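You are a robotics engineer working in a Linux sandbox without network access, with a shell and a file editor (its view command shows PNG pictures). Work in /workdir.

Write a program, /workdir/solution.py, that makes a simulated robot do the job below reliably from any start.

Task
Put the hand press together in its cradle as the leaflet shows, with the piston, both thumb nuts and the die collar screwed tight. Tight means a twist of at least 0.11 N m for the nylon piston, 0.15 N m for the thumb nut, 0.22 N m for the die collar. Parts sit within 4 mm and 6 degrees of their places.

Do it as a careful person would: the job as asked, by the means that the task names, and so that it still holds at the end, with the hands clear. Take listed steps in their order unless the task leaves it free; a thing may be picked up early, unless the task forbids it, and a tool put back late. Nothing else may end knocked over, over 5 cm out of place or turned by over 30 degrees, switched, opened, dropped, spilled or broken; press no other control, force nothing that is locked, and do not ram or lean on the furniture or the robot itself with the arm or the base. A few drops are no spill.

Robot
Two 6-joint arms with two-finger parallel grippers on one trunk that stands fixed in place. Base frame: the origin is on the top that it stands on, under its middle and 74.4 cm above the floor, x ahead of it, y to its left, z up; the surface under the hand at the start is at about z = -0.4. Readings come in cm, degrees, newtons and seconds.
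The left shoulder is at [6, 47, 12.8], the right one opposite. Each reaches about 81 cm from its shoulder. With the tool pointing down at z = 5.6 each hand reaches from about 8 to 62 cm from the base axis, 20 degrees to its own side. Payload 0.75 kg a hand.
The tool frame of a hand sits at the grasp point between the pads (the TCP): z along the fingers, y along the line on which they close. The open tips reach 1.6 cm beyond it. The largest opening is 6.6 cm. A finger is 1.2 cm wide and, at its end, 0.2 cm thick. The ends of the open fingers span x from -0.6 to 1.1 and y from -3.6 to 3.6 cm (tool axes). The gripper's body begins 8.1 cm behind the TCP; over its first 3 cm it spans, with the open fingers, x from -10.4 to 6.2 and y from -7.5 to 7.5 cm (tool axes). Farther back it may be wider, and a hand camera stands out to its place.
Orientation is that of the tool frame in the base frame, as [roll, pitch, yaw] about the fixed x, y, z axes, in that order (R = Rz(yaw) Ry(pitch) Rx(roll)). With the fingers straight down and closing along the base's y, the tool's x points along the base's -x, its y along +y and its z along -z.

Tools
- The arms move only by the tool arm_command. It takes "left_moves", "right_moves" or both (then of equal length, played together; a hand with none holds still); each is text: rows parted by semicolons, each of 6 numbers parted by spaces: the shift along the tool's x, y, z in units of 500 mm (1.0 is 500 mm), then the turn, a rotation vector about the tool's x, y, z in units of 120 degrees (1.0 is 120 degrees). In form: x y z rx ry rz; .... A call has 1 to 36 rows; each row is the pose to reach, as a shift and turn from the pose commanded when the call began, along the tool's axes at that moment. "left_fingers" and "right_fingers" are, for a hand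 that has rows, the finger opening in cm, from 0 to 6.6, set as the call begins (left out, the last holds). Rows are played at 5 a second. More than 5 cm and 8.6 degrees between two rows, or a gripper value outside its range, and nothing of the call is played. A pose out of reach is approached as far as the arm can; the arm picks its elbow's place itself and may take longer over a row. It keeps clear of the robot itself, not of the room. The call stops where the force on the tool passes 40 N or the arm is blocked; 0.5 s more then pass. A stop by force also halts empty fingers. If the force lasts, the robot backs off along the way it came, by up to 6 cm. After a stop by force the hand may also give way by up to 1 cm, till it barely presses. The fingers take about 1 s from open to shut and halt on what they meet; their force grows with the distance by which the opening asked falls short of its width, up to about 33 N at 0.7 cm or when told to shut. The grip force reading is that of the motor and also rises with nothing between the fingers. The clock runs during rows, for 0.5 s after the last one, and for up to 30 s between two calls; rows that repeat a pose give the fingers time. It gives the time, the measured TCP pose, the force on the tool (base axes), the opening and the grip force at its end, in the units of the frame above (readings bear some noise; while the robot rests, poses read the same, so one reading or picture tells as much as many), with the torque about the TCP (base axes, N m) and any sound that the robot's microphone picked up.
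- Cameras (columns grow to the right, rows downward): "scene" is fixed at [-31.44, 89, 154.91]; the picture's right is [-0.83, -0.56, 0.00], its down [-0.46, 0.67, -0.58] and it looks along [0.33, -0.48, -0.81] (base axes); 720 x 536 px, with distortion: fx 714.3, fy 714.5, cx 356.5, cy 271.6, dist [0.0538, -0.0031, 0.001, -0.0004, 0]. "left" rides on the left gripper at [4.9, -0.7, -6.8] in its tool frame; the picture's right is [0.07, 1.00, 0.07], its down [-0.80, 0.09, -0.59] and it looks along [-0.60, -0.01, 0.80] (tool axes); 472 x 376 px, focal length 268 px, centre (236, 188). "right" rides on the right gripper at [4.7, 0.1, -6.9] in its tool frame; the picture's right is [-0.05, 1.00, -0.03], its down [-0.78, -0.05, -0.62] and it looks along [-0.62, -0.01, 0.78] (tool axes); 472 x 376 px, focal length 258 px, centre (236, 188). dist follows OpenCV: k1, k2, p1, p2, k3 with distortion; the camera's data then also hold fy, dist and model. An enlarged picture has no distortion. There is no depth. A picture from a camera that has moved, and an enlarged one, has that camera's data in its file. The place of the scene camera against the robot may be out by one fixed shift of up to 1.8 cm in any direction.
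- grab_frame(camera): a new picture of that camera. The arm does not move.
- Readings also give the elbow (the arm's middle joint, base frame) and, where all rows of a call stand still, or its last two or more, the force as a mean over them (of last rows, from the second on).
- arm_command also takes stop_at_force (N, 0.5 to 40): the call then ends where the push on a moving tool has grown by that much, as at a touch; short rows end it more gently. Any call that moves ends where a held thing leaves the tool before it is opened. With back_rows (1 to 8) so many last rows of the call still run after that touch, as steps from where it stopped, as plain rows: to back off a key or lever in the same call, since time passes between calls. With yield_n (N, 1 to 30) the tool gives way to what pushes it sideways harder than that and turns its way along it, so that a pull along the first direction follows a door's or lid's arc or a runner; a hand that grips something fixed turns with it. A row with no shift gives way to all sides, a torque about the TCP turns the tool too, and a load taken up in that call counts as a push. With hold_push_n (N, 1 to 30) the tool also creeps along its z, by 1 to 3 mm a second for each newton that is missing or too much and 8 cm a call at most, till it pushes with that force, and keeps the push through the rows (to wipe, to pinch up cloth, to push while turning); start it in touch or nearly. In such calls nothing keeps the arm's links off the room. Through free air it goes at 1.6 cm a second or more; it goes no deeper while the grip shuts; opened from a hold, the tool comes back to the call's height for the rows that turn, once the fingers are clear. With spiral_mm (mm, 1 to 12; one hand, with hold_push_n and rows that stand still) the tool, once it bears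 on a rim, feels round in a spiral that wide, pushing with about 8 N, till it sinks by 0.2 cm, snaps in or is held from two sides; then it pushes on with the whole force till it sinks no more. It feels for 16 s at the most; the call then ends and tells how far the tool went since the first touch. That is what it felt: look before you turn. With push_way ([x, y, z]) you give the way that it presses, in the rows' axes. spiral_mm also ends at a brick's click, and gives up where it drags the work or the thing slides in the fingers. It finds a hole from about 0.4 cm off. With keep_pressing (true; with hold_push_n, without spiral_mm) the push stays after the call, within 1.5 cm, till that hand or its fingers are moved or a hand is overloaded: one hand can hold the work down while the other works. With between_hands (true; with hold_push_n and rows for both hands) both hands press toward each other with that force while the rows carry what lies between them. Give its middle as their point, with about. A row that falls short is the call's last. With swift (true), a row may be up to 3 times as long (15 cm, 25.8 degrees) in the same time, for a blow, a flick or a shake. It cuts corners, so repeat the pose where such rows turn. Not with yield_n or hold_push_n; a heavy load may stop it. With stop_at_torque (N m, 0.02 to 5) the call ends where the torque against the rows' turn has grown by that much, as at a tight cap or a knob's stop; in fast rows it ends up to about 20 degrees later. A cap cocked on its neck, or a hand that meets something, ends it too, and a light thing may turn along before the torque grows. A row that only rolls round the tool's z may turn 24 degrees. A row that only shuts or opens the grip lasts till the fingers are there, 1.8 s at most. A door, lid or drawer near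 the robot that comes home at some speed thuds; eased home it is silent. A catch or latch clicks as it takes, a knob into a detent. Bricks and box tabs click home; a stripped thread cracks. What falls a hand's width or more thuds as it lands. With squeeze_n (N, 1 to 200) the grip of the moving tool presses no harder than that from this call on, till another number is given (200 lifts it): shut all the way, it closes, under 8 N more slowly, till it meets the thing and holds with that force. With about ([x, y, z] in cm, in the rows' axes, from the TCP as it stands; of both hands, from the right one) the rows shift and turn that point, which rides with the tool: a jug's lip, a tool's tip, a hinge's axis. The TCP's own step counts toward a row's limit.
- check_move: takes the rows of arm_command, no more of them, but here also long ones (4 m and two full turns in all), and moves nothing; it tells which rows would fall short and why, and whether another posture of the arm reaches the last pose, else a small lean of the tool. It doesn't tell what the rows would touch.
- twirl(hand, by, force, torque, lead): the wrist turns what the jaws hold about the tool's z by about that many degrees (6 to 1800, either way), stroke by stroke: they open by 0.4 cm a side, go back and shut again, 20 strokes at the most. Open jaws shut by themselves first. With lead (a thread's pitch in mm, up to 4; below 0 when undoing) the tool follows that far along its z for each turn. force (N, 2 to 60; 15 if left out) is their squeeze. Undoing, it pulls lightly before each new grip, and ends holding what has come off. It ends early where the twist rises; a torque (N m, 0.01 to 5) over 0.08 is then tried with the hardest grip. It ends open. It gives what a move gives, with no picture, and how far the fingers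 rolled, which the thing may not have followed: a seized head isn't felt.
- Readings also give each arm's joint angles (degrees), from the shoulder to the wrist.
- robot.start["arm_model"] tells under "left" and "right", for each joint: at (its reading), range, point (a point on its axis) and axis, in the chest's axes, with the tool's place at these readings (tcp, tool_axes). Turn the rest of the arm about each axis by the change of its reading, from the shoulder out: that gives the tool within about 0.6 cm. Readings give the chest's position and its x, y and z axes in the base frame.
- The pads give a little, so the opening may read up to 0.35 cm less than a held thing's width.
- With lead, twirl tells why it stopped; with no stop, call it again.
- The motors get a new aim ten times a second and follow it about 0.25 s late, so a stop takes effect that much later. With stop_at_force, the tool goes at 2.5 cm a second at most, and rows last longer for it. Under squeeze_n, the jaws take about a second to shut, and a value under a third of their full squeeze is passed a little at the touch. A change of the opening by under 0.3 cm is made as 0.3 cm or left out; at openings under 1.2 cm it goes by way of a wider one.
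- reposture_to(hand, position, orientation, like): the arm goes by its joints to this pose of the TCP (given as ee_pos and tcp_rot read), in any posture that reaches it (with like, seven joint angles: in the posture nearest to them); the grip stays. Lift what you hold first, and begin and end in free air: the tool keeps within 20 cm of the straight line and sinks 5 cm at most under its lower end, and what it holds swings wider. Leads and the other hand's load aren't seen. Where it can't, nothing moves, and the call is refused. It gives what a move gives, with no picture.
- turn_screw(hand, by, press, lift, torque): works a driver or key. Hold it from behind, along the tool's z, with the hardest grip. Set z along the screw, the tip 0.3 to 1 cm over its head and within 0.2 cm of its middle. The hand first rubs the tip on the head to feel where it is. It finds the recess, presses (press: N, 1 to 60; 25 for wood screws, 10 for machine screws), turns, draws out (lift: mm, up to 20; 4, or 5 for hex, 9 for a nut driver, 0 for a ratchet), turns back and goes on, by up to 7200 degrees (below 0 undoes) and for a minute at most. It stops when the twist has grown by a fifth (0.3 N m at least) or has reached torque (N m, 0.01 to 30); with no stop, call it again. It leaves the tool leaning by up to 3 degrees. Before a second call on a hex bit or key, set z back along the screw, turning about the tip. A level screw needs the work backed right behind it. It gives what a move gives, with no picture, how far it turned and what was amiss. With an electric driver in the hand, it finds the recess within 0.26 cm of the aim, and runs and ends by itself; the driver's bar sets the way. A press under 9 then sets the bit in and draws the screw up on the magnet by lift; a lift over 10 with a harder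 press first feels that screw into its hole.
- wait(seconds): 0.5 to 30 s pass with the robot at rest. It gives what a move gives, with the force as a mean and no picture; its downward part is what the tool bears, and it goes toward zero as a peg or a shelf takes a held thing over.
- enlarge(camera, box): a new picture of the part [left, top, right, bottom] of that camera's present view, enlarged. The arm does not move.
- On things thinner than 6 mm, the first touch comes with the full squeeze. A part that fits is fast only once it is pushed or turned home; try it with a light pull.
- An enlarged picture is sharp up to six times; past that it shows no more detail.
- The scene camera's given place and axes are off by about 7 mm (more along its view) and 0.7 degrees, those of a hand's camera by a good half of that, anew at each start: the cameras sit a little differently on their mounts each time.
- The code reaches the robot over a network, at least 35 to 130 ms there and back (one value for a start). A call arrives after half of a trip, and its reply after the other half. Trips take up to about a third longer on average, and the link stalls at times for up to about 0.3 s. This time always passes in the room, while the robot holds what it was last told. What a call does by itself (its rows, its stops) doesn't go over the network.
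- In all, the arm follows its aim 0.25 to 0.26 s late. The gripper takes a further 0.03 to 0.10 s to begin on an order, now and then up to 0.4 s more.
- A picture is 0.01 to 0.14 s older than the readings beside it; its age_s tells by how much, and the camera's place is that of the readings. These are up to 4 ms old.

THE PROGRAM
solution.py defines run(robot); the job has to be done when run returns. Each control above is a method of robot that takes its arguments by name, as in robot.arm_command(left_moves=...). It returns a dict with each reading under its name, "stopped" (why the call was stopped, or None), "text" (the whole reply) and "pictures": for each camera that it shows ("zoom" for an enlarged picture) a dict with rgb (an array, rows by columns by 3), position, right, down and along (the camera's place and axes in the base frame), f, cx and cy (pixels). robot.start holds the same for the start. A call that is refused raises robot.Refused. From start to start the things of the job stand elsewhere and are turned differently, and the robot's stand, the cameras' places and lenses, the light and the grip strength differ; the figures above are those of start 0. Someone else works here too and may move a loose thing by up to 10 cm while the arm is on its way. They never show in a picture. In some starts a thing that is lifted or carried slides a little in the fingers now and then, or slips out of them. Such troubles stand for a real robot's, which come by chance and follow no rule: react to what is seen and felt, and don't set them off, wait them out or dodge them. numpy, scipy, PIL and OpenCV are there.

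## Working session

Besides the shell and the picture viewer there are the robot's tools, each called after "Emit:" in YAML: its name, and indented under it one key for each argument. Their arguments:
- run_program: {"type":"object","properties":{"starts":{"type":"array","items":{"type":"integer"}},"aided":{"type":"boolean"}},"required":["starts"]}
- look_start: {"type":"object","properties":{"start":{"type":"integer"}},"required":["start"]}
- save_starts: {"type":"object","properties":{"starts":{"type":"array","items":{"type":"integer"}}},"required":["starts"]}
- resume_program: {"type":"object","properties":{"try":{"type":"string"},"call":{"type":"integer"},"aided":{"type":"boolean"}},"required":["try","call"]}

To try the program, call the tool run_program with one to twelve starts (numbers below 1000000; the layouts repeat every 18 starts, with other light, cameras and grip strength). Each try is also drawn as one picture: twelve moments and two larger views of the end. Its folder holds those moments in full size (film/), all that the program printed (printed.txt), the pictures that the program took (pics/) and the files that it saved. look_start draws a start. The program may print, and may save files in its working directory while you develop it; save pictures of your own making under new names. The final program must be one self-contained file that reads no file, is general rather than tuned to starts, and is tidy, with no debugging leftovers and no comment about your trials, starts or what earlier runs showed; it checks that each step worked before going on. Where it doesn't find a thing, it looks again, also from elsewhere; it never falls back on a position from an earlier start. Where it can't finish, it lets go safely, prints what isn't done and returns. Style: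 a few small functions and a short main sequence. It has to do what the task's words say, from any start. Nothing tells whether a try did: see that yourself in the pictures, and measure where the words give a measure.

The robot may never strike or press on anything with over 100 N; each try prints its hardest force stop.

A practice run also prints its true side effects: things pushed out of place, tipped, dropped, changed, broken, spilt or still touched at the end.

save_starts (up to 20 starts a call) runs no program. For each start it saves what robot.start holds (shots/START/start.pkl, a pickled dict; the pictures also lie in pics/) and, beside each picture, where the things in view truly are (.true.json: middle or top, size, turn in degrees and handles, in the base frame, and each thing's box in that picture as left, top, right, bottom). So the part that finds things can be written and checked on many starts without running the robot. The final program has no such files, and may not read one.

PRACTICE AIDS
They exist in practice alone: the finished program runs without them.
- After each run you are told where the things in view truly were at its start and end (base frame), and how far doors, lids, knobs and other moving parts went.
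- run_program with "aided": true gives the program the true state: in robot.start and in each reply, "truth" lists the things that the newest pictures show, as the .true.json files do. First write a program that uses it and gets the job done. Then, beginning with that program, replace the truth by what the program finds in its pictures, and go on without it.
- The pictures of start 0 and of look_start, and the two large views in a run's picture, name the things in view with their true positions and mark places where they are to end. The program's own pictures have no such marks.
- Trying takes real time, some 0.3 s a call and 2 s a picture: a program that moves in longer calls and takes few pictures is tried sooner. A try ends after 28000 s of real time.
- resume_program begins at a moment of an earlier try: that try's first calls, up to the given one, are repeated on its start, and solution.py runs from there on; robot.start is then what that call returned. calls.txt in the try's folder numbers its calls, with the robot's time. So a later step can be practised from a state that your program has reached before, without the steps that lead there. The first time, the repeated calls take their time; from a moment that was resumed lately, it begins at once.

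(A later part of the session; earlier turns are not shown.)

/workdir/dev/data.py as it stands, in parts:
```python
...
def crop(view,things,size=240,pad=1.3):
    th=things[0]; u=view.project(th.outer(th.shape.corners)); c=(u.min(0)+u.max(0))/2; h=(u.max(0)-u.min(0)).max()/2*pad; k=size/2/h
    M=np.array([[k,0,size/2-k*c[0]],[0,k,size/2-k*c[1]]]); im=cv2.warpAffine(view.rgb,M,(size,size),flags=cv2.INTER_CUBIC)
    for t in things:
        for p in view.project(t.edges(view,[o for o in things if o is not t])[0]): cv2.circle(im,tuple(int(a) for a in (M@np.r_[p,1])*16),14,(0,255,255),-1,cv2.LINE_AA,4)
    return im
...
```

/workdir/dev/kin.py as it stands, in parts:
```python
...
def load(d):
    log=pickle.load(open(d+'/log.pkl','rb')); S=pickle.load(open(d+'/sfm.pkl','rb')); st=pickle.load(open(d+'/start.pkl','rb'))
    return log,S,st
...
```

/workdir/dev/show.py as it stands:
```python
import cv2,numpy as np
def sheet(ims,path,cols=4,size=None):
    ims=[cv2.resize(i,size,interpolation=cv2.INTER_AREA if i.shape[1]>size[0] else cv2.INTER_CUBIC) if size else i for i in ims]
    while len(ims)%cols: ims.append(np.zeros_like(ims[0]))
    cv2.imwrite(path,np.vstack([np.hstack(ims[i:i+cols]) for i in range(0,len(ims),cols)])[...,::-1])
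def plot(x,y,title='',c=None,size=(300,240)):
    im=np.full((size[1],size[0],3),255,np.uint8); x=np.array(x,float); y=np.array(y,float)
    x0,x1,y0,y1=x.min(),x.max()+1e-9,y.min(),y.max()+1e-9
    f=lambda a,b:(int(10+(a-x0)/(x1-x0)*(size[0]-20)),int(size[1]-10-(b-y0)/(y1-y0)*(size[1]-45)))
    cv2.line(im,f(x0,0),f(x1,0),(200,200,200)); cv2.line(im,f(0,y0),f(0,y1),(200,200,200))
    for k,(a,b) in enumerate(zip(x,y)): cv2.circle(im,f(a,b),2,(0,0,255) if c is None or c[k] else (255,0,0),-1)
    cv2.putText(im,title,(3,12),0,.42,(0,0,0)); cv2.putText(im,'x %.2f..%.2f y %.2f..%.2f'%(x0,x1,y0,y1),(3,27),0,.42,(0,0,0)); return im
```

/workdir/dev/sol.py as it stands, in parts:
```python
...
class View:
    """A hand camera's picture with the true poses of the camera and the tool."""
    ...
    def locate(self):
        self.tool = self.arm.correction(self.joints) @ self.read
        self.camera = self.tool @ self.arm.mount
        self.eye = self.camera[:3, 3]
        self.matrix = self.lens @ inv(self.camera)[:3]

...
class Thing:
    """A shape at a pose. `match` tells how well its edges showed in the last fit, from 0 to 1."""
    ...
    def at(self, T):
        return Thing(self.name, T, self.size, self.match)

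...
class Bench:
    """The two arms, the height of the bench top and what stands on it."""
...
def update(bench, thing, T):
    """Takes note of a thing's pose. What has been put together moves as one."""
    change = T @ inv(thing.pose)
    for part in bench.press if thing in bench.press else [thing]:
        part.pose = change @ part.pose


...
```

```bash
cd /workdir; head -48 runs/031_start126/printed.txt | cut -c1-190; echo; head -90 runs/031_start130/printed.txt | cut -c1-190; echo; head -24 runs/031_start136/printed.txt | cut -c1-300
```

```text
 160   172 scan 30
 160   172 survey table -0.30 size 0.998 real 212 crad 0.68 (29,-2) t0 | dark 0.80 (37,39) t1 | pale 0.80 (28,40) t1 | barr 0.70 (44,-23) t13 | pist 0.76 (38,-38) t95 | coll 0.73 (29,-44) t2
 160   172 ===== pale bar real 212
 160   172 attempt
 175   214    see l cradle 3 m0.81 at [28.53 -1.79  4.29] moved [ 0.   -0.03  0.01] tilt 0.1 true d[-0.1 -0.1  0.2] tilt 0 yaw -90.0
 191   228    see l pale bar 3 m0.78 at [28.26 39.98  3.11] moved [ 0.03 -0.    0.13] tilt 0.1 true d[ 0.1 -0.1  0.1] tilt 0 yaw 90.0
 191   228  pick left pale bar lean 0 strain 0.3
 199   246    sink 0.77 [ 0.04 -0.03 -0.75] push 4
 205   250    hand pale bar m0.80 open 0.17 shift [-0.02 -0.    0.04] turn [ 0.1  0.2 -0.1] true d[ 0.  -0.1  0.1] tilt 1 yaw 90.0
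 212   259    hand pale bar m0.82 open 0.17 shift [ 0.07  0.06 -0.02] turn [ 0.3  0.  -0.2] true d[-0.  -0.1  0.2] tilt 0 yaw 90.0
 214   263    home 0 [-0.02  0.01 -0.06] [-0.   0.  -0.3] elbow 82
 218   263    hand pale bar m0.81 open 0.17 shift [-0.01 -0.04  0.03] turn [0.  0.2 0. ] true d[-0.  -0.1  0.2] tilt 0 yaw 90.0
 222   269    sink 1.97 [ 0.04  0.03 -2.01] push 1
 226   269    hand pale bar m0.84 open 0.17 shift [-0.    0.02  0.01] turn [ 0.2 -0.1 -0. ] true d[-0.  -0.1  0.1] tilt 1 yaw 90.0
 237   283    sink 3.39 [-0.01 -0.08 -3.24] push 7
 241   283    hand pale bar m0.79 open 0.17 shift [-0.01  0.    0.11] turn [ 0.2  0.6 -0.1] true d[-0.  -0.1  0.1] tilt 1 yaw 90.0
 241   283  lower pale bar True height -0.05
 272   303    see l cradle 3 m0.79 at [28.53 -1.79  4.34] moved [0.   0.   0.06] tilt 0.1 true d[-0.1 -0.1  0.2] tilt 0 yaw -90.0
 272   303    see l pale bar 3 m0.84 at [28.54 -1.88  5.12] moved [ 0.01 -0.1  -0.03] tilt 0.3 true d[-0.1 -0.1  0.1] tilt 0 yaw 90.0
 272   303  finish pale bar True [-0.1  -0.02 -0.09] tilt 0.3 yaw 0.0
 272   303 ===== piston real 330
 272   303 attempt
 281   323    see r piston 3 m0.72 at [ 38.45 -38.     1.94] moved [0.   0.03 0.03] tilt 96.0 true d[-0.1 -0.   0.2] tilt 96 yaw 60.0
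 281   323  pick right piston lean 65 strain 4.2
 291   346    sink 0.73 [ 0.04 -0.   -0.7 ] push 2
 294   349    hand piston m0.73 open -0.18 shift [0.04 0.01 0.  ] turn [-0.1 -0.2 -0.2] true d[-0.2  0.   0.2] tilt 97 yaw 58.0
 299   362    hand piston m0.72 open -0.18 shift [ 0.03 -0.03  0.02] turn [0.  0.3 0.2] true d[-0.2  0.2  0. ] tilt 15 yaw 96.0
 305   371    sink 1.31 [ 0.02 -0.03 -0.99] push 6
 306   372  set down piston [ 15.   -27.02   3.01]
 306   372 attempt
 322   385    see r pale bar 3 m0.80 at [28.56 -1.78  5.12] moved [0.01 0.1  0.  ] tilt 1.2 true d[-0.   0.   0.1] tilt 0 yaw 90.0
 329   398    see r piston 3 m0.62 at [ 14.9  -26.25   3.08] moved [-0.1   0.77  0.07] tilt 0.3 true d[-0.1  0.1  0.2] tilt 0 yaw 96.0
 329   398  pick right piston lean 0 strain 0.0
 338   411    sink 0.84 [ 0.02 -0.01 -0.93] push 3
 341   414    hand piston m0.56 open -0.18 shift [-0.03 -0.    0.1 ] turn [0.2 0.2 0.1] true d[-0.1  0.1  0. ] tilt 1 yaw 96.0
 345   423    hand piston m0.55 open -0.18 shift [-0.05 -0.02 -0.02] turn [0.1 0.1 0. ] true d[-0.1 -0.   0. ] tilt 1 yaw 88.0
 350   439    home 3 [ 0.01 -0.01 -0.07] [-0.2  0.1  0.1] elbow 64
 351   439    hand piston m0.61 open -0.18 shift [ 0.03  0.02 -0.02] turn [-0.1 -0.1  0. ] true d[0. 0. 0.] tilt 0 yaw 88.0
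 358   447    sink 1.39 [ 0.03 -0.04 -1.21] push 1
 359   447    hand piston m0.61 open -0.18 shift [ 0.02 -0.01  0.03] turn [0.1 0.9 0.1] true d[-0.1 -0.   0.1] tilt 0 yaw 88.0
 359   447  lower piston True height 0.36
 378   460    see r pale bar 3 m0.83 at [28.51 -1.88  5.11] moved [-0.05 -0.09 -0.01] tilt 0.9 true d[ 0.  -0.1  0.1] tilt 0 yaw 90.0
 378   460    see r piston 3 m0.60 at [28.51 -1.84  8.87] moved [-0.02 -0.06  0.08] tilt 0.2 true d[ 0.  -0.   0.2] tilt 0 yaw 88.0
 378   460  begun piston [ 0.03 -0.03  0.46] tilt 0.2 yaw -31.8
piston: the right arm was stopped: stopped in row 23 (right hand): the held thing left the tool; the commanded pose is now the measured one
 422   552 attempt
 441   561    see r pale bar 3 m0.83 at [28.55 -1.86  5.1 ] moved [ 0.05  0.01 -0.01] tilt 1.4 true d[-0.  -0.1  0.1] tilt 0 yaw 90.0
 441   561    see r piston 3 m0.61 at [28.56 -1.83  8.49] moved [ 0.05  0.02 -0.38] tilt 0.2 true d[-0.  -0.   0.2] tilt 0 yaw -35.0

 158   165 scan 30
 158   165 survey table -0.09 size 0.987 real 206 crad 0.71 (31,-21) t0 | dark 0.67 (34,19) t0 | pale 0.71 (23,17) t0 | barr 0.75 (44,-47) t0 | pist 0.86 (35,-56) t95 | coll 0.85 (56,-57) t3
 158   165 ===== pale bar real 206
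 158   165 attempt
 173   204    see l pale bar 3 m0.72 at [23.07 17.25  3.3 ] moved [-0.02 -0.04  0.13] tilt 1.1 true d[0.3 0.3 0.1] tilt 0 yaw 103.0
 173   204  pick left pale bar lean 0 strain 0.2
 181   219    sink 0.78 [-0.03 -0.   -0.77] push 3
 188   223    hand pale bar m0.59 open 0.17 shift [-0.09  0.03  0.03] turn [ 0.4 -0.4 -0. ] true d[0.4 0.1 0.1] tilt 1 yaw 103.0
 195   229    hand pale bar m0.66 open 0.17 shift [0.   0.02 0.02] turn [ 0.5 -0.2 -0.1] true d[0.3 0.2 0.1] tilt 15 yaw 99.0
 200   238    sink 1.68 [ 0.02 -0.02 -1.77] push 3
 204   243  set down pale bar [15.03 -9.2   1.14]
 204   243 attempt
 224   264    see r cradle 3 m0.75 at [ 31.06 -20.66   4.47] moved [-0.01  0.02  0.04] tilt 0.2 true d[0.3 0.1 0.1] tilt 0 yaw -75.0
 241   276    see r pale bar 3 m0.73 at [15.18 -9.74  1.1 ] moved [ 0.15 -0.54 -0.04] tilt 0.3 true d[ 0.3  0.2 -0.1] tilt 0 yaw 99.0
 241   276  pick right pale bar lean 0 strain 5.4
 259   300    sink 0.81 [ 0.06  0.18 -0.8 ] push -1
 266   304    hand pale bar m0.55 open 0.14 shift [-0.   -0.04  0.04] turn [-0.   0.4  0.3] true d[ 0.3  0.2 -0.1] tilt 1 yaw 99.0
 273   317    hand pale bar m0.74 open 0.14 shift [-0.13 -0.01  0.01] turn [ 0.1 -0.  -0.1] true d[ 0.3  0.2 -0.1] tilt 2 yaw -76.0
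 278   333    home 3 [-0.05 -0.02  0.11] [-0.2 -0.  -0. ] elbow 115
 282   333    hand pale bar m0.76 open 0.14 shift [-0.02  0.01  0.05] turn [-0.2  0.2 -0.1] true d[ 0.2  0.2 -0.1] tilt 1 yaw -75.0
 286   339    sink 2.11 [ 0.06  0.03 -2.11] push 2
 290   339    hand pale bar m0.70 open 0.14 shift [ 0.09 -0.01 -0.02] turn [-0.3  0.1  0.1] true d[ 0.2  0.2 -0.1] tilt 1 yaw -75.0
 296   348    sink 3.38 [ 0.01 -0.   -3.39] push 5
 300   348    hand pale bar m0.81 open 0.14 shift [ 0.05  0.02 -0.09] turn [-0.1 -0.4 -0. ] true d[ 0.3  0.1 -0. ] tilt 0 yaw -75.0
 300   348  lower pale bar True height -0.05
 330   365    see r cradle 3 m0.73 at [ 31.05 -20.65   4.5 ] moved [-0.01  0.01  0.04] tilt 0.3 true d[0.3 0.2 0.1] tilt 0 yaw -75.0
 330   365    see r pale bar 3 m0.85 at [ 31.04 -20.76   5.26] moved [-0.03 -0.1  -0.07] tilt 0.5 true d[ 0.2  0.1 -0. ] tilt 0 yaw -75.0
 330   365  finish pale bar True [-0.09  0.04 -0.11] tilt 0.5 yaw 0.1
 330   365 ===== piston real 384
 330   365 attempt
 336   376    see r piston 3 m0.70 at [ 35.01 -55.71   2.12] moved [-0.01  0.02  0.05] tilt 95.6 true d[0.2 0.1 0. ] tilt 96 yaw 0.0
 336   376  pick right piston lean 65 strain 2.1
 344   391    sink 0.74 [ 0.02 -0.05 -0.87] push 3
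 347   395    hand piston m0.70 open -0.19 shift [0.05 0.   0.04] turn [-0.  -0.9  0.4] true d[0.2 0.1 0.1] tilt 98 yaw -3.0
 352   406    hand piston m0.61 open -0.19 shift [-0.08 -0.    0.04] turn [ 0.1  2.6 -0.1] true d[ 0.2  0.1 -0. ] tilt 1 yaw -97.0
 353   408       TEXT right hand out of reach, approached as far as the arm can: row 3 (row 3: the arm would meet the robot's body; short by 0.5 cm and 1.0 degrees)
 354   409       TEXT right hand out of reach, approached as far as the arm can: row 2 (row 2: the arm would meet the robot's body; short by 0.4 cm and 0.0 degrees)
 355   410       TEXT right hand out of reach, approached as far as the arm can: row 2 (row 2: the arm would meet the robot's body; short by 0.4 cm and 0.0 degrees)
 356   411    sink 3.05 [-0.09  0.09  1.04] push -5
 357   412  set down piston [ 23.87 -38.88   3.18]
 357   412 attempt
 375   428    see r pale bar 3 m0.88 at [ 31.04 -20.77   5.26] moved [-0.   -0.01  0.  ] tilt 0.5 true d[ 0.2  0.1 -0. ] tilt 0 yaw -75.0
 382   438    see r piston 3 m0.59 at [ 23.95 -38.78   3.27] moved [0.08 0.1  0.09] tilt 0.1 true d[0.2 0.1 0.1] tilt 0 yaw -94.0
 382   438  pick right piston lean 0 strain 0.1
 389   450    sink 0.83 [ 0.1   0.05 -0.93] push 3
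 393   454    hand piston m0.66 open -0.17 shift [-0.02  0.    0.07] turn [-0.1  0.2  0.1] true d[0.2 0.1 0. ] tilt 1 yaw -93.0
 397   460    hand piston m0.68 open -0.17 shift [ 0.   -0.02  0.01] turn [-0.1 -0.  -0. ] true d[ 0.3  0.1 -0. ] tilt 1 yaw -61.0
 401   472    home 2 [-0.05 -0.01  0.11] [ 0.1  0.1 -0. ] elbow 104
 402   472    hand piston m0.67 open -0.17 shift [ 0.02 -0.   -0.  ] turn [ 0.1 -0.   0. ] true d[ 0.3  0.1 -0. ] tilt 0 yaw -61.0
 408   480    sink 1.54 [ 0.13  0.1  -1.33] push 3
 409   480    hand piston m0.70 open -0.17 shift [ 0.04  0.01 -0.12] turn [-0.2  1.1  0.1] true d[ 0.3  0.1 -0. ] tilt 0 yaw -61.0
 409   480  lower piston True height 0.54
 429   494    see r pale bar 3 m0.79 at [ 31.06 -20.73   5.21] moved [ 0.02  0.05 -0.05] tilt 0.7 true d[ 0.3  0.1 -0.1] tilt 0 yaw -75.0
 429   494    see r piston 3 m0.50 at [ 31.06 -20.72   9.13] moved [0.03 0.06 0.25] tilt 0.1 true d[0.3 0.1 0. ] tilt 0 yaw -61.0
 429   494  begun piston [-0.01  0.02  0.67] tilt 0.1 yaw 30.0
 481   625  tighten True [0.01 0.22]
 500   634    see r pale bar 3 m0.91 at [ 31.07 -20.69   5.21] moved [0.01 0.04 0.01] tilt 0.3 true d[ 0.3  0.1 -0.1] tilt 0 yaw -76.0
 500   634    see r piston 3 m0.68 at [ 31.07 -20.68   8.56] moved [0.02 0.04 0.1 ] tilt 0.0 true d[ 0.3  0.1 -0. ] tilt 0 yaw 33.0
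 500   634  finish piston True [-0.01  0.01  0.09] tilt 0.0 yaw 32.9
 500   634 ===== barrel real 614
 500   634 attempt
 515   642    see r pale bar 3 m0.92 at [ 31.08 -20.69   5.23] moved [ 0.   -0.01  0.02] tilt 0.5 true d[ 0.3  0.1 -0.1] tilt 0 yaw -76.0
 522   652    see r barrel 3 m0.73 at [ 43.73 -46.73   3.83] moved [-0.03  0.02  0.12] tilt 0.1 true d[0.2 0.1 0. ] tilt 0 yaw -25.0
 522   652  pick right barrel lean 0 strain 0.1
 536   671    sink 0.66 [-0.13 -0.02 -0.77] push -2
 539   674    hand barrel m0.76 open -0.07 shift [ 0.01  0.   -0.02] turn [ 0.  -0.3  0.6] true d[ 0.3  0.2 -0. ] tilt 1 yaw -25.0
 542   682    hand barrel m0.75 open -0.07 shift [-0.   -0.02 -0.03] turn [ 0.1 -0.1  0.1] true d[ 0.3  0.2 -0. ] tilt 2 yaw -76.0
 550   711    home 6 [ 0.03 -0.02 -0.07] [-0.1 -0.   0.2] elbow 99
 551   711    hand barrel m0.74 open -0.07 shift [0.02 0.   0.01] turn [0.  0.  0.1] true d[0.2 0.2 0.1] tilt 0 yaw -75.0
 555   716    sink 1.97 [-0.08  0.07 -1.97] push 1
 556   716    hand barrel m0.75 open -0.08 shift [-0.03 -0.02 -0.01] turn [-0.1 -0.4  1.4] true d[ 0.3  0.1 -0. ] tilt 0 yaw -77.0
 566   730    sink 3.75 [-0.03 -0.07 -3.7 ] push 1
 567   730    hand barrel m0.74 open -0.07 shift [ 0.02  0.02 -0.2 ] turn [ 0.3 -0.1  1.2] true d[ 0.2  0.1 -0. ] tilt 0 yaw -78.0
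 567   730  lower barrel True height 0.10
 587   742    see r pale bar 3 m0.87 at [ 31.03 -20.69   5.26] moved [-0.04  0.    0.03] tilt 0.7 true d[ 0.2  0.1 -0. ] tilt 0 yaw -75.0
 587   742    see r barrel 3 m0.73 at [ 30.96 -20.69   9.68] moved [-0.06  0.02  0.09] tilt 0.1 true d[ 0.3  0.1 -0. ] tilt 0 yaw -78.0
 587   742  finish barrel False [-0.03  0.01  0.06] tilt 0.1 yaw -2.9
 587   742 attempt
 602   749    see r pale bar 3 m0.88 at [ 31.05 -20.68   5.24] moved [ 0.01  0.01 -0.02] tilt 0.6 true d[ 0.2  0.1 -0.1] tilt 0 yaw -75.0
 608   756    see r barrel 3 m0.75 at [ 30.96 -20.69   9.65] moved [ 0.    0.   -0.03] tilt 0.0 true d[ 0.3  0.1 -0. ] tilt 0 yaw -78.0
 608   756  pick right barrel lean 0 strain 0.0
 615   767    sink 0.88 [ 0.05  0.07 -0.86] push 4
 618   772    hand barrel m0.80 open -0.07 shift [-0.08 -0.01 -0.02] turn [ 0.2 -3.2  2.9] true d[0.2 0.1 0. ] tilt 1 yaw -82.0
 620   773    hand barrel m0.80 open -0.07 shift [-0.   -0.04 -0.03] turn [ 0.2 -0.2  0.3] true d[0.3 0.1 0.1] tilt 1 yaw -76.0
 631   816    home 9 [-0.05  0.02 -0.07] [-0.1  0.1  0.1] elbow 95
 632   816    hand barrel m0.79 open -0.07 shift [ 0.02  0.04 -0.  ] turn [-0.2 -0.1  0.2] true d[0.3 0.1 0.1] tilt 0 yaw -75.0
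 635   820    sink 1.98 [-0.22 -0.   -0.24] push -0
 636   820    hand barrel m0.79 open -0.07 shift [ 0.03 -0.04 -0.02] turn [0.1 1.4 0.2] true d[0.3 0.1 0.1] tilt 1 yaw -76.0
 636   820  lower barrel False height 5.34
 640   824    hand barrel m0.79 open -0.07 shift [-0.01  0.04  0.02] turn [-0.  -0.1  0.1] true d[ 0.3  0.1 -0. ] tilt 0 yaw -76.0

 161   165 scan 30
 161   165 survey table -0.48 size 0.997 real 205 crad 0.79 (30,11) t0 | dark 0.79 (38,51) t1 | pale 0.76 (27,51) t0 | barr 0.72 (42,-9) t0 | pist 0.75 (50,-29) t104 | coll 0.79 (43,-29) t1 | nut 0.74 (28,-32) t2 | nut 0.61 (51,-21) t41 | die 0.75 (41,-21) t2 | leaf 0.59 (63,8) t1 | boar 0.64 (39,-2
 161   165 ===== pale bar real 205
 161   165 attempt
 176   202    see l cradle 3 m0.81 at [29.87 11.06  4.04] moved [-0.01 -0.01  0.04] tilt 0.4 true d[ 0.5 -0.3  0.1] tilt 0 yaw -87.0
 191   214    see l pale bar 3 m0.75 at [26.91 50.9   2.93] moved [ 0.03 -0.02  0.07] tilt 0.2 true d[ 0.7 -0.3  0.1] tilt 0 yaw 92.0
 191   214  pick left pale bar lean 0 strain 0.4
 198   225    sink 0.76 [ 0.01  0.03 -0.8 ] push 3
 204   228    hand pale bar m0.62 open 0.17 shift [-0.05 -0.    0.06] turn [0.  0.1 0.1] true d[ 0.7 -0.2  0.1] tilt 1 yaw 91.0
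 211   237    hand pale bar m0.71 open 0.17 shift [-0.    0.02  0.02] turn [ 0.   0.3 -0.1] true d[ 0.4 -0.4 -0. ] tilt 1 yaw -87.0
 219   265    home 6 [-0.02 -0.    0.01] [0.1 0.1 0. ] elbow 107
 223   265    hand pale bar m0.77 open 0.17 shift [0.02 0.03 0.02] turn [ 0.   0.3 -0.1] true d[ 0.4 -0.4  0.1] tilt 0 yaw -87.0
 227   271    sink 2.03 [ 0.04 -0.02 -2.02] push 1
 231   271    hand pale bar m0.82 open 0.17 shift [ 0.03 -0.01 -0.01] turn [ 0.1 -0.   0. ] true d[ 0.5 -0.3  0.1] tilt 0 yaw -87.0
 243   286    sink 3.43 [ 0.07 -0.07 -3.4 ] push 4
 247   286    hand pale bar m0.87 open 0.17 shift [-0.01 -0.05  0.02] turn [ 0.1  0.3 -0. ] true d[ 0.5 -0.4  0. ] tilt 0 yaw -87.0
 247   286  lower pale bar True height -0.09
 277   301    see l cradle 3 m0.81 at [29.88 11.09  4.08] moved [0.01 0.03 0.04] tilt 0.4 true d[ 0.5 -0.3  0.2] tilt 0 yaw -87.0
 277   301    see l pale bar 3 m0.87 at [29.89 11.06  4.88] moved [ 0.05  0.01 -0.03] tilt 0.7 true d[ 0.5 -0.3  0.1] tilt 0 yaw -87.0
 277   301  finish pale bar True [-0.02 -0.05 -0.07] tilt 0.7 yaw 0.0
 277   301 ===== piston real 333
 277   301 attempt
 286   320    see r piston 3 m0.43 at [ 49.61 -28.82   1.31] moved [-0.01 -0.   -0.03] tilt 103.3 true d[ 0.3 -0.4  0.1] tilt 104 yaw -41.0
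 321   353 scan 7
```

```bash
cd /workdir && sed -n '49,60p' runs/031_start126/printed.txt | cut -c1-150; echo; sed -n '91,150p' runs/031_start130/printed.txt | grep -v 'see . pale' | sed 's/true d\[[^]]*\]//' | cut -c1-140; echo; sed -n '25,32p' runs/031_start136/printed.txt | cut -c1-150
cat >> dev/data.py <<'E'
def events(run):
    for f in sorted(glob.glob(f'/workdir/runs/{run}*/log*.pkl')):
        with open(f,'rb') as h:
            while h.peek(1): yield pickle.load(h)
class Log:
    def __init__(s,run):
        s.ev=list(events(run)); s.start=s.ev[0]['start']; s.run=run
    def bench(s,e):
        b=Bench(types.SimpleNamespace(start=s.start)); st=e['state']; b.table=st['table']; b.fixtures,b.parts=([Thing(*a) for a in st[k]] for k in('fixtures','parts')); b.press=[b.parts[k] for k in st['press']]
        b.active=None if st['active'] is None else b.arms[st['active']]
        for a,x,(l,h) in zip(b.arms,st['errors'],st['loads']): a.errors=x; a.load=None if l is None else b.parts[l]; a.held=h
        return b
    def views(s,e,b):
        out=[]
        for d in e['views']:
            v=View.__new__(View); v.__dict__.update(d); v.rgb=cv2.imdecode(d['jpg'],1); v.arm=[a for a in b.arms if a.side==d['side']][0]; v.locate(); out.append(v)
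        return out
    def get(s,n,name=None,kind=('measured','load','scan')):
        e=[e for e in s.ev if e['kind'] in kind and e['state']['n']==n-(e['kind']=='load')*(4 if 'bar' in e['state']['parts'][e['index']][0].split() else 1) and (name is None or e['state']['parts'][e['index']][0]==name)][0] if name else [e for e in s.ev if e['kind']=='scan' and e['state']['n']==n][0]
        return s.open(e)
    def open(s,e):
        b=s.bench(e); return e,b,s.views(e,b),b.parts[e['index']] if 'index' in e else None
E
cat > dev/see.py <<'E'
from data import *
# see.py run n name [run n name ...]
ims=[]; a=sys.argv[1:]
for run,n,name in zip(a[::3],a[1::3],a[2::3]):
    e,b,views,th=Log(run).get(int(n),name); r=th.at(e['result'][0])
    ims+=[crop(v,[r],400,1.25) for v in views]
sheet(ims,'/tmp/a.png',3)
E
cd dev; python3 see.py 031_start136 286 piston 031_start130 429 piston 031_start126 329 piston
```

```text
 441   561  begun piston [ 0.03 -0.05  0.08] tilt 0.2 yaw -32.1
 457   592  tighten True [-0.    0.41]
 477   602    see r pale bar 3 m0.80 at [28.52 -1.82  5.07] moved [-0.04  0.05 -0.03] tilt 1.3 true d[-0.1 -0.   0.1] tilt 0 yaw 90.0
 477   602    see r piston 3 m0.56 at [28.52 -1.78  8.47] moved [-0.04  0.05  0.07] tilt 0.3 true d[-0.1  0.   0.2] tilt 0 yaw -38.0
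 477   602  finish piston True [ 0.03 -0.04  0.1 ] tilt 0.3 yaw -32.8
 477   602 ===== barrel real 579
 477   602 attempt
 482   611    see r barrel 2 m0.68 at [ 43.9 -22.5   3.3] moved [-0.    0.03  0.04] tilt 13.6 true d[-0.1 -0.1  0.1] tilt 14 yaw -86.0
barrel: there is no way to take hold of the barrel
 482   611 attempt
 486   618    see r barrel 2 m0.66 at [ 43.91 -22.5    3.3 ] moved [ 0.01  0.   -0.  ] tilt 13.6 true d[-0.1 -0.1  0.1] tilt 14 yaw -86.0
barrel: there is no way to take hold of the barrel

 644   836    home 2 [0.01 0.01 0.16] [ 0.2 -0.5  0.2] elbow 96
 645   836    hand barrel m0.80 open -0.07 shift [-0.01 -0.    0.  ] turn [0.1 0.  0.1]  tilt 0 yaw -75.0
 650   843    sink 2.20 [ 0.04 -0.08 -2.27] push 1
 651   843    hand barrel m0.80 open -0.07 shift [ 0.02 -0.03 -0.02] turn [ 0.  -0.  -0.2]  tilt 1 yaw -75.0
 661   856    sink 3.69 [ 0.06 -0.07 -3.52] push 1
 662   856    hand barrel m0.75 open -0.07 shift [ 0.01  0.03 -0.08] turn [-0.2  0.9  0.3]  tilt 0 yaw -75.0
 662   856  lower barrel True height 0.09
 681   868    see r barrel 3 m0.69 at [ 31.01 -20.84   9.67] moved [ 0.03 -0.14  0.06] tilt 0.2  tilt 0 yaw -75.0
 681   868  finish barrel True [ 0.03 -0.01  0.11] tilt 0.2 yaw -0.1
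 681   868 ===== dark bar real 862
 681   868 attempt
 699   888    see l dark bar 3 m0.65 at [33.99 19.43  2.64] moved [ 0.02 -0.03  0.1 ] tilt 0.3  tilt 0 yaw 107.0
 699   888  pick left dark bar lean 0 strain 0.2
 708   904    sink 0.88 [ 0.02  0.09 -1.08] push 4
 715   908    hand dark bar m0.80 open 0.16 shift [-0.04  0.01  0.03] turn [ 0.4 -0.4  0. ]  tilt 1 yaw 107.0
 722   916    hand dark bar m0.76 open 0.16 shift [-0.01  0.    0.02] turn [ 0.  0. -0.]  tilt 15 yaw 99.0
 727   924    sink 1.63 [ 0.01 -0.13 -1.65] push 2
 731   929  set down dark bar [15.04 -8.93  0.52]
 731   929 attempt
 742   949    see r barrel 3 m0.74 at [ 31.02 -20.83   9.67] moved [0.02 0.01 0.01] tilt 0.0  tilt 0 yaw -75.0
 760   962    see r dark bar 3 m0.66 at [15.2  -9.35  0.57] moved [ 0.16 -0.42  0.05] tilt 0.2  tilt 0 yaw 100.0
 760   962  pick right dark bar lean 0 strain 4.0
 770   980    sink 0.80 [ 0.13 -0.   -0.91] push 5
 777   985    hand dark bar m0.92 open 0.17 shift [ 0.   -0.07 -0.18] turn [-0.1 -0.8  0.4]  tilt 1 yaw 99.0
 783   991    hand dark bar m0.87 open 0.17 shift [0.03 0.02 0.01] turn [ 0.   0.1 -0.1]  tilt 1 yaw 105.0
 788  1008    home 3 [-0.04 -0.   -0.06] [ 0.  -0.2 -0.3] elbow 110
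 792  1008    hand dark bar m0.88 open 0.17 shift [-0.03 -0.02  0.03] turn [-0.1  0.2 -0. ]  tilt 0 yaw 104.0
 795  1012    sink 0.67 [ 0.09  0.04 -0.87] push 4
 799  1012    hand dark bar m0.88 open 0.17 shift [ 0.04  0.07 -0.37] turn [ 0.  -2.5 -0.2]  tilt 2 yaw 105.0
 799  1012  lower dark bar True height 5.65
 821  1032    see r barrel 3 m0.00 at [ 31.02 -20.83   9.67] moved [0. 0. 0.] tilt 0.0  tilt 0 yaw -75.0
 821  1032    see r dark bar 3 m0.67 at [ 31.03 -20.85  13.16] moved [ 0.01 -0.02 -0.01] tilt 6.0  tilt 6 yaw 104.0
 857  1070 scan 7
 857  1070  seek barrel [ 30.98 -20.87   9.7 ] tilt 1
dark bar: the barrel was not where it was expected
 857  1070 attempt
 863  1078    see r barrel 3 m0.00 at [ 30.98 -20.87   9.7 ] moved [0. 0. 0.] tilt 0.7  tilt 0 yaw -75.0
1022  1245 scan 30
1022  1245  seek barrel [ 30.97 -20.85   9.71] tilt 0
dark bar: the barrel was not where it was expected
1022  1245 attempt
1030  1265    see r barrel 3 m0.00 at [ 30.97 -20.85   9.71] moved [0. 0. 0.] tilt 0.4  tilt 0 yaw -75.0
1065  1298 scan 7
1065  1298  seek barrel [ 30.97 -20.86   9.7 ] tilt 1
dark bar: the barrel was not where it was expected
1065  1298 attempt
1071  1306    see r barrel 3 m0.00 at [ 30.97 -20.86   9.7 ] moved [0. 0. 0.] tilt 0.7  tilt 0 yaw -75.0
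1230  1474 scan 30
1230  1474  seek barrel [ 30.98 -20.84   9.69] tilt 1
dark bar: the barrel was not where it was expected
1230  1474 attempt
1238  1494    see r barrel 3 m0.00 at [ 30.98 -20.84   9.69] moved [0. 0. 0.] tilt 0.5  tilt 0 yaw -75.0
1273  1527 scan 7
1273  1527  seek barrel [ 30.96 -20.86   9.7 ] tilt 1
dark bar: the barrel was not where it was expected
1273  1527 attempt
1279  1536    see r barrel 3 m0.00 at [ 30.96 -20.86   9.7 ] moved [0. 0. 0.] tilt 0.6  tilt 0 yaw -75.0
1438  1702 scan 30
1438  1702  seek barrel [ 30.98 -20.84   9.71] tilt 0

 321   353  seek piston [ 49.61 -28.81   1.35] tilt 104
piston: the piston was not where it was expected
 321   353 attempt
 328   366    see r piston 3 m0.45 at [ 49.61 -28.84   1.29] moved [-0.   -0.03 -0.05] tilt 104.1 true d[ 0.3 -0.4  0.1] tilt 104 yaw -41.0
 486   527 scan 30
 486   527  seek piston [ 49.61 -28.84   1.37] tilt 104
piston: the piston was not where it was expected
 486   527 attemptTraceback (most recent call last):
  File "/workdir/dev/see.py", line 5, in <module>
    e,b,views,th=Log(run).get(int(n),name); r=th.at(e['result'][0])
                 ~~~~~~~~~~~~^^^^^^^^^^^^^
  File "/workdir/dev/data.py", line 70, in get
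    e=[e for e in s.ev if e['kind'] in kind and e['state']['n']==n-(e['kind']=='load')*(4 if 'bar' in e['state']['parts'][e['index']][0].split() else 1) and (name is None or e['state']['parts'][e['index']][0]==name)][0] if name else [e for e in s.ev if e['kind']=='scan' and e['state']['n']==n][0]
                                                                                                                          ~^^^^^^^^^
KeyError: 'index'
```

View /tmp/a.png

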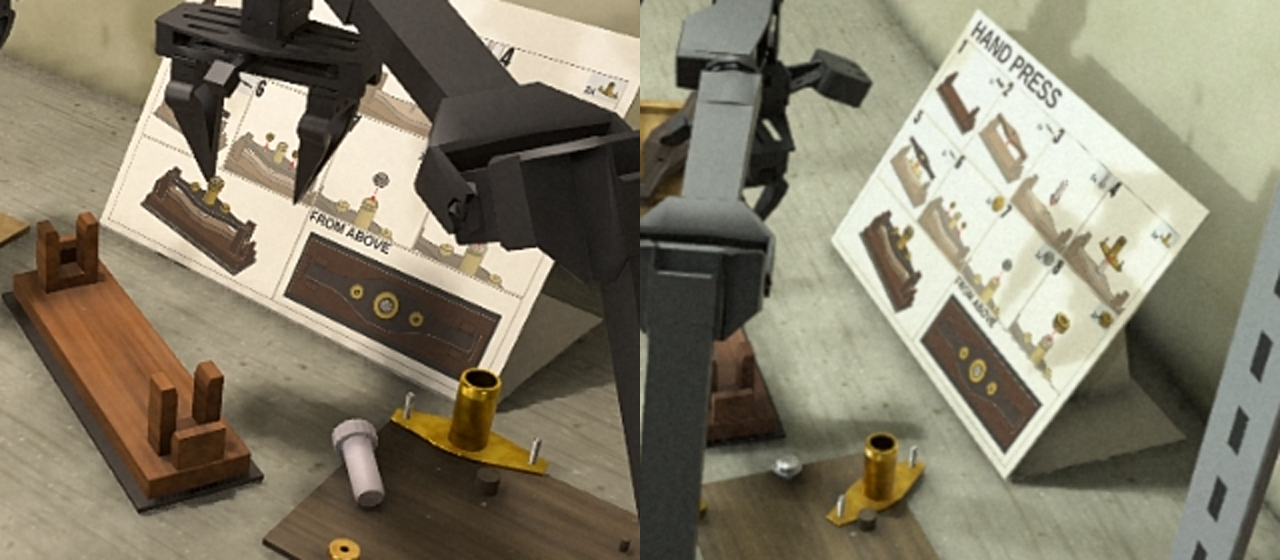

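```bash
cd /workdir && ls src dev && wc -l src/*.py
```

```text
dev:
__pycache__
base.py
cal
cal_old
core.py
data.py
dims.py
fake.py
fakeall.sh
kin.py
kin2.py
kin3.py
kin4.py
lab.py
see.py
sfm.py
shape.py
show.py
sol.py
src_old
t_acc.py
t_all.py
t_big.py
t_board.py
t_cal.py
t_col.py
t_fric.py
t_fric2.py
t_leaf.py
t_ortho.py
t_plot.py
t_ring.py
t_small.py
t_x.py
trace.py

src:
10_geometry.py
20_shapes.py
30_arm.py
40_calibration.py
50_fitting.py
55_search.py
60_moving.py
65_looking.py
70_planning.py
75_handling.py
80_assembly.py
  101 src/10_geometry.py
  117 src/20_shapes.py
  195 src/30_arm.py
   93 src/40_calibration.py
   87 src/50_fitting.py
  102 src/55_search.py
   94 src/60_moving.py
  110 src/65_looking.py
   97 src/70_planning.py
  162 src/75_handling.py
  128 src/80_assembly.py
 1286 total
```

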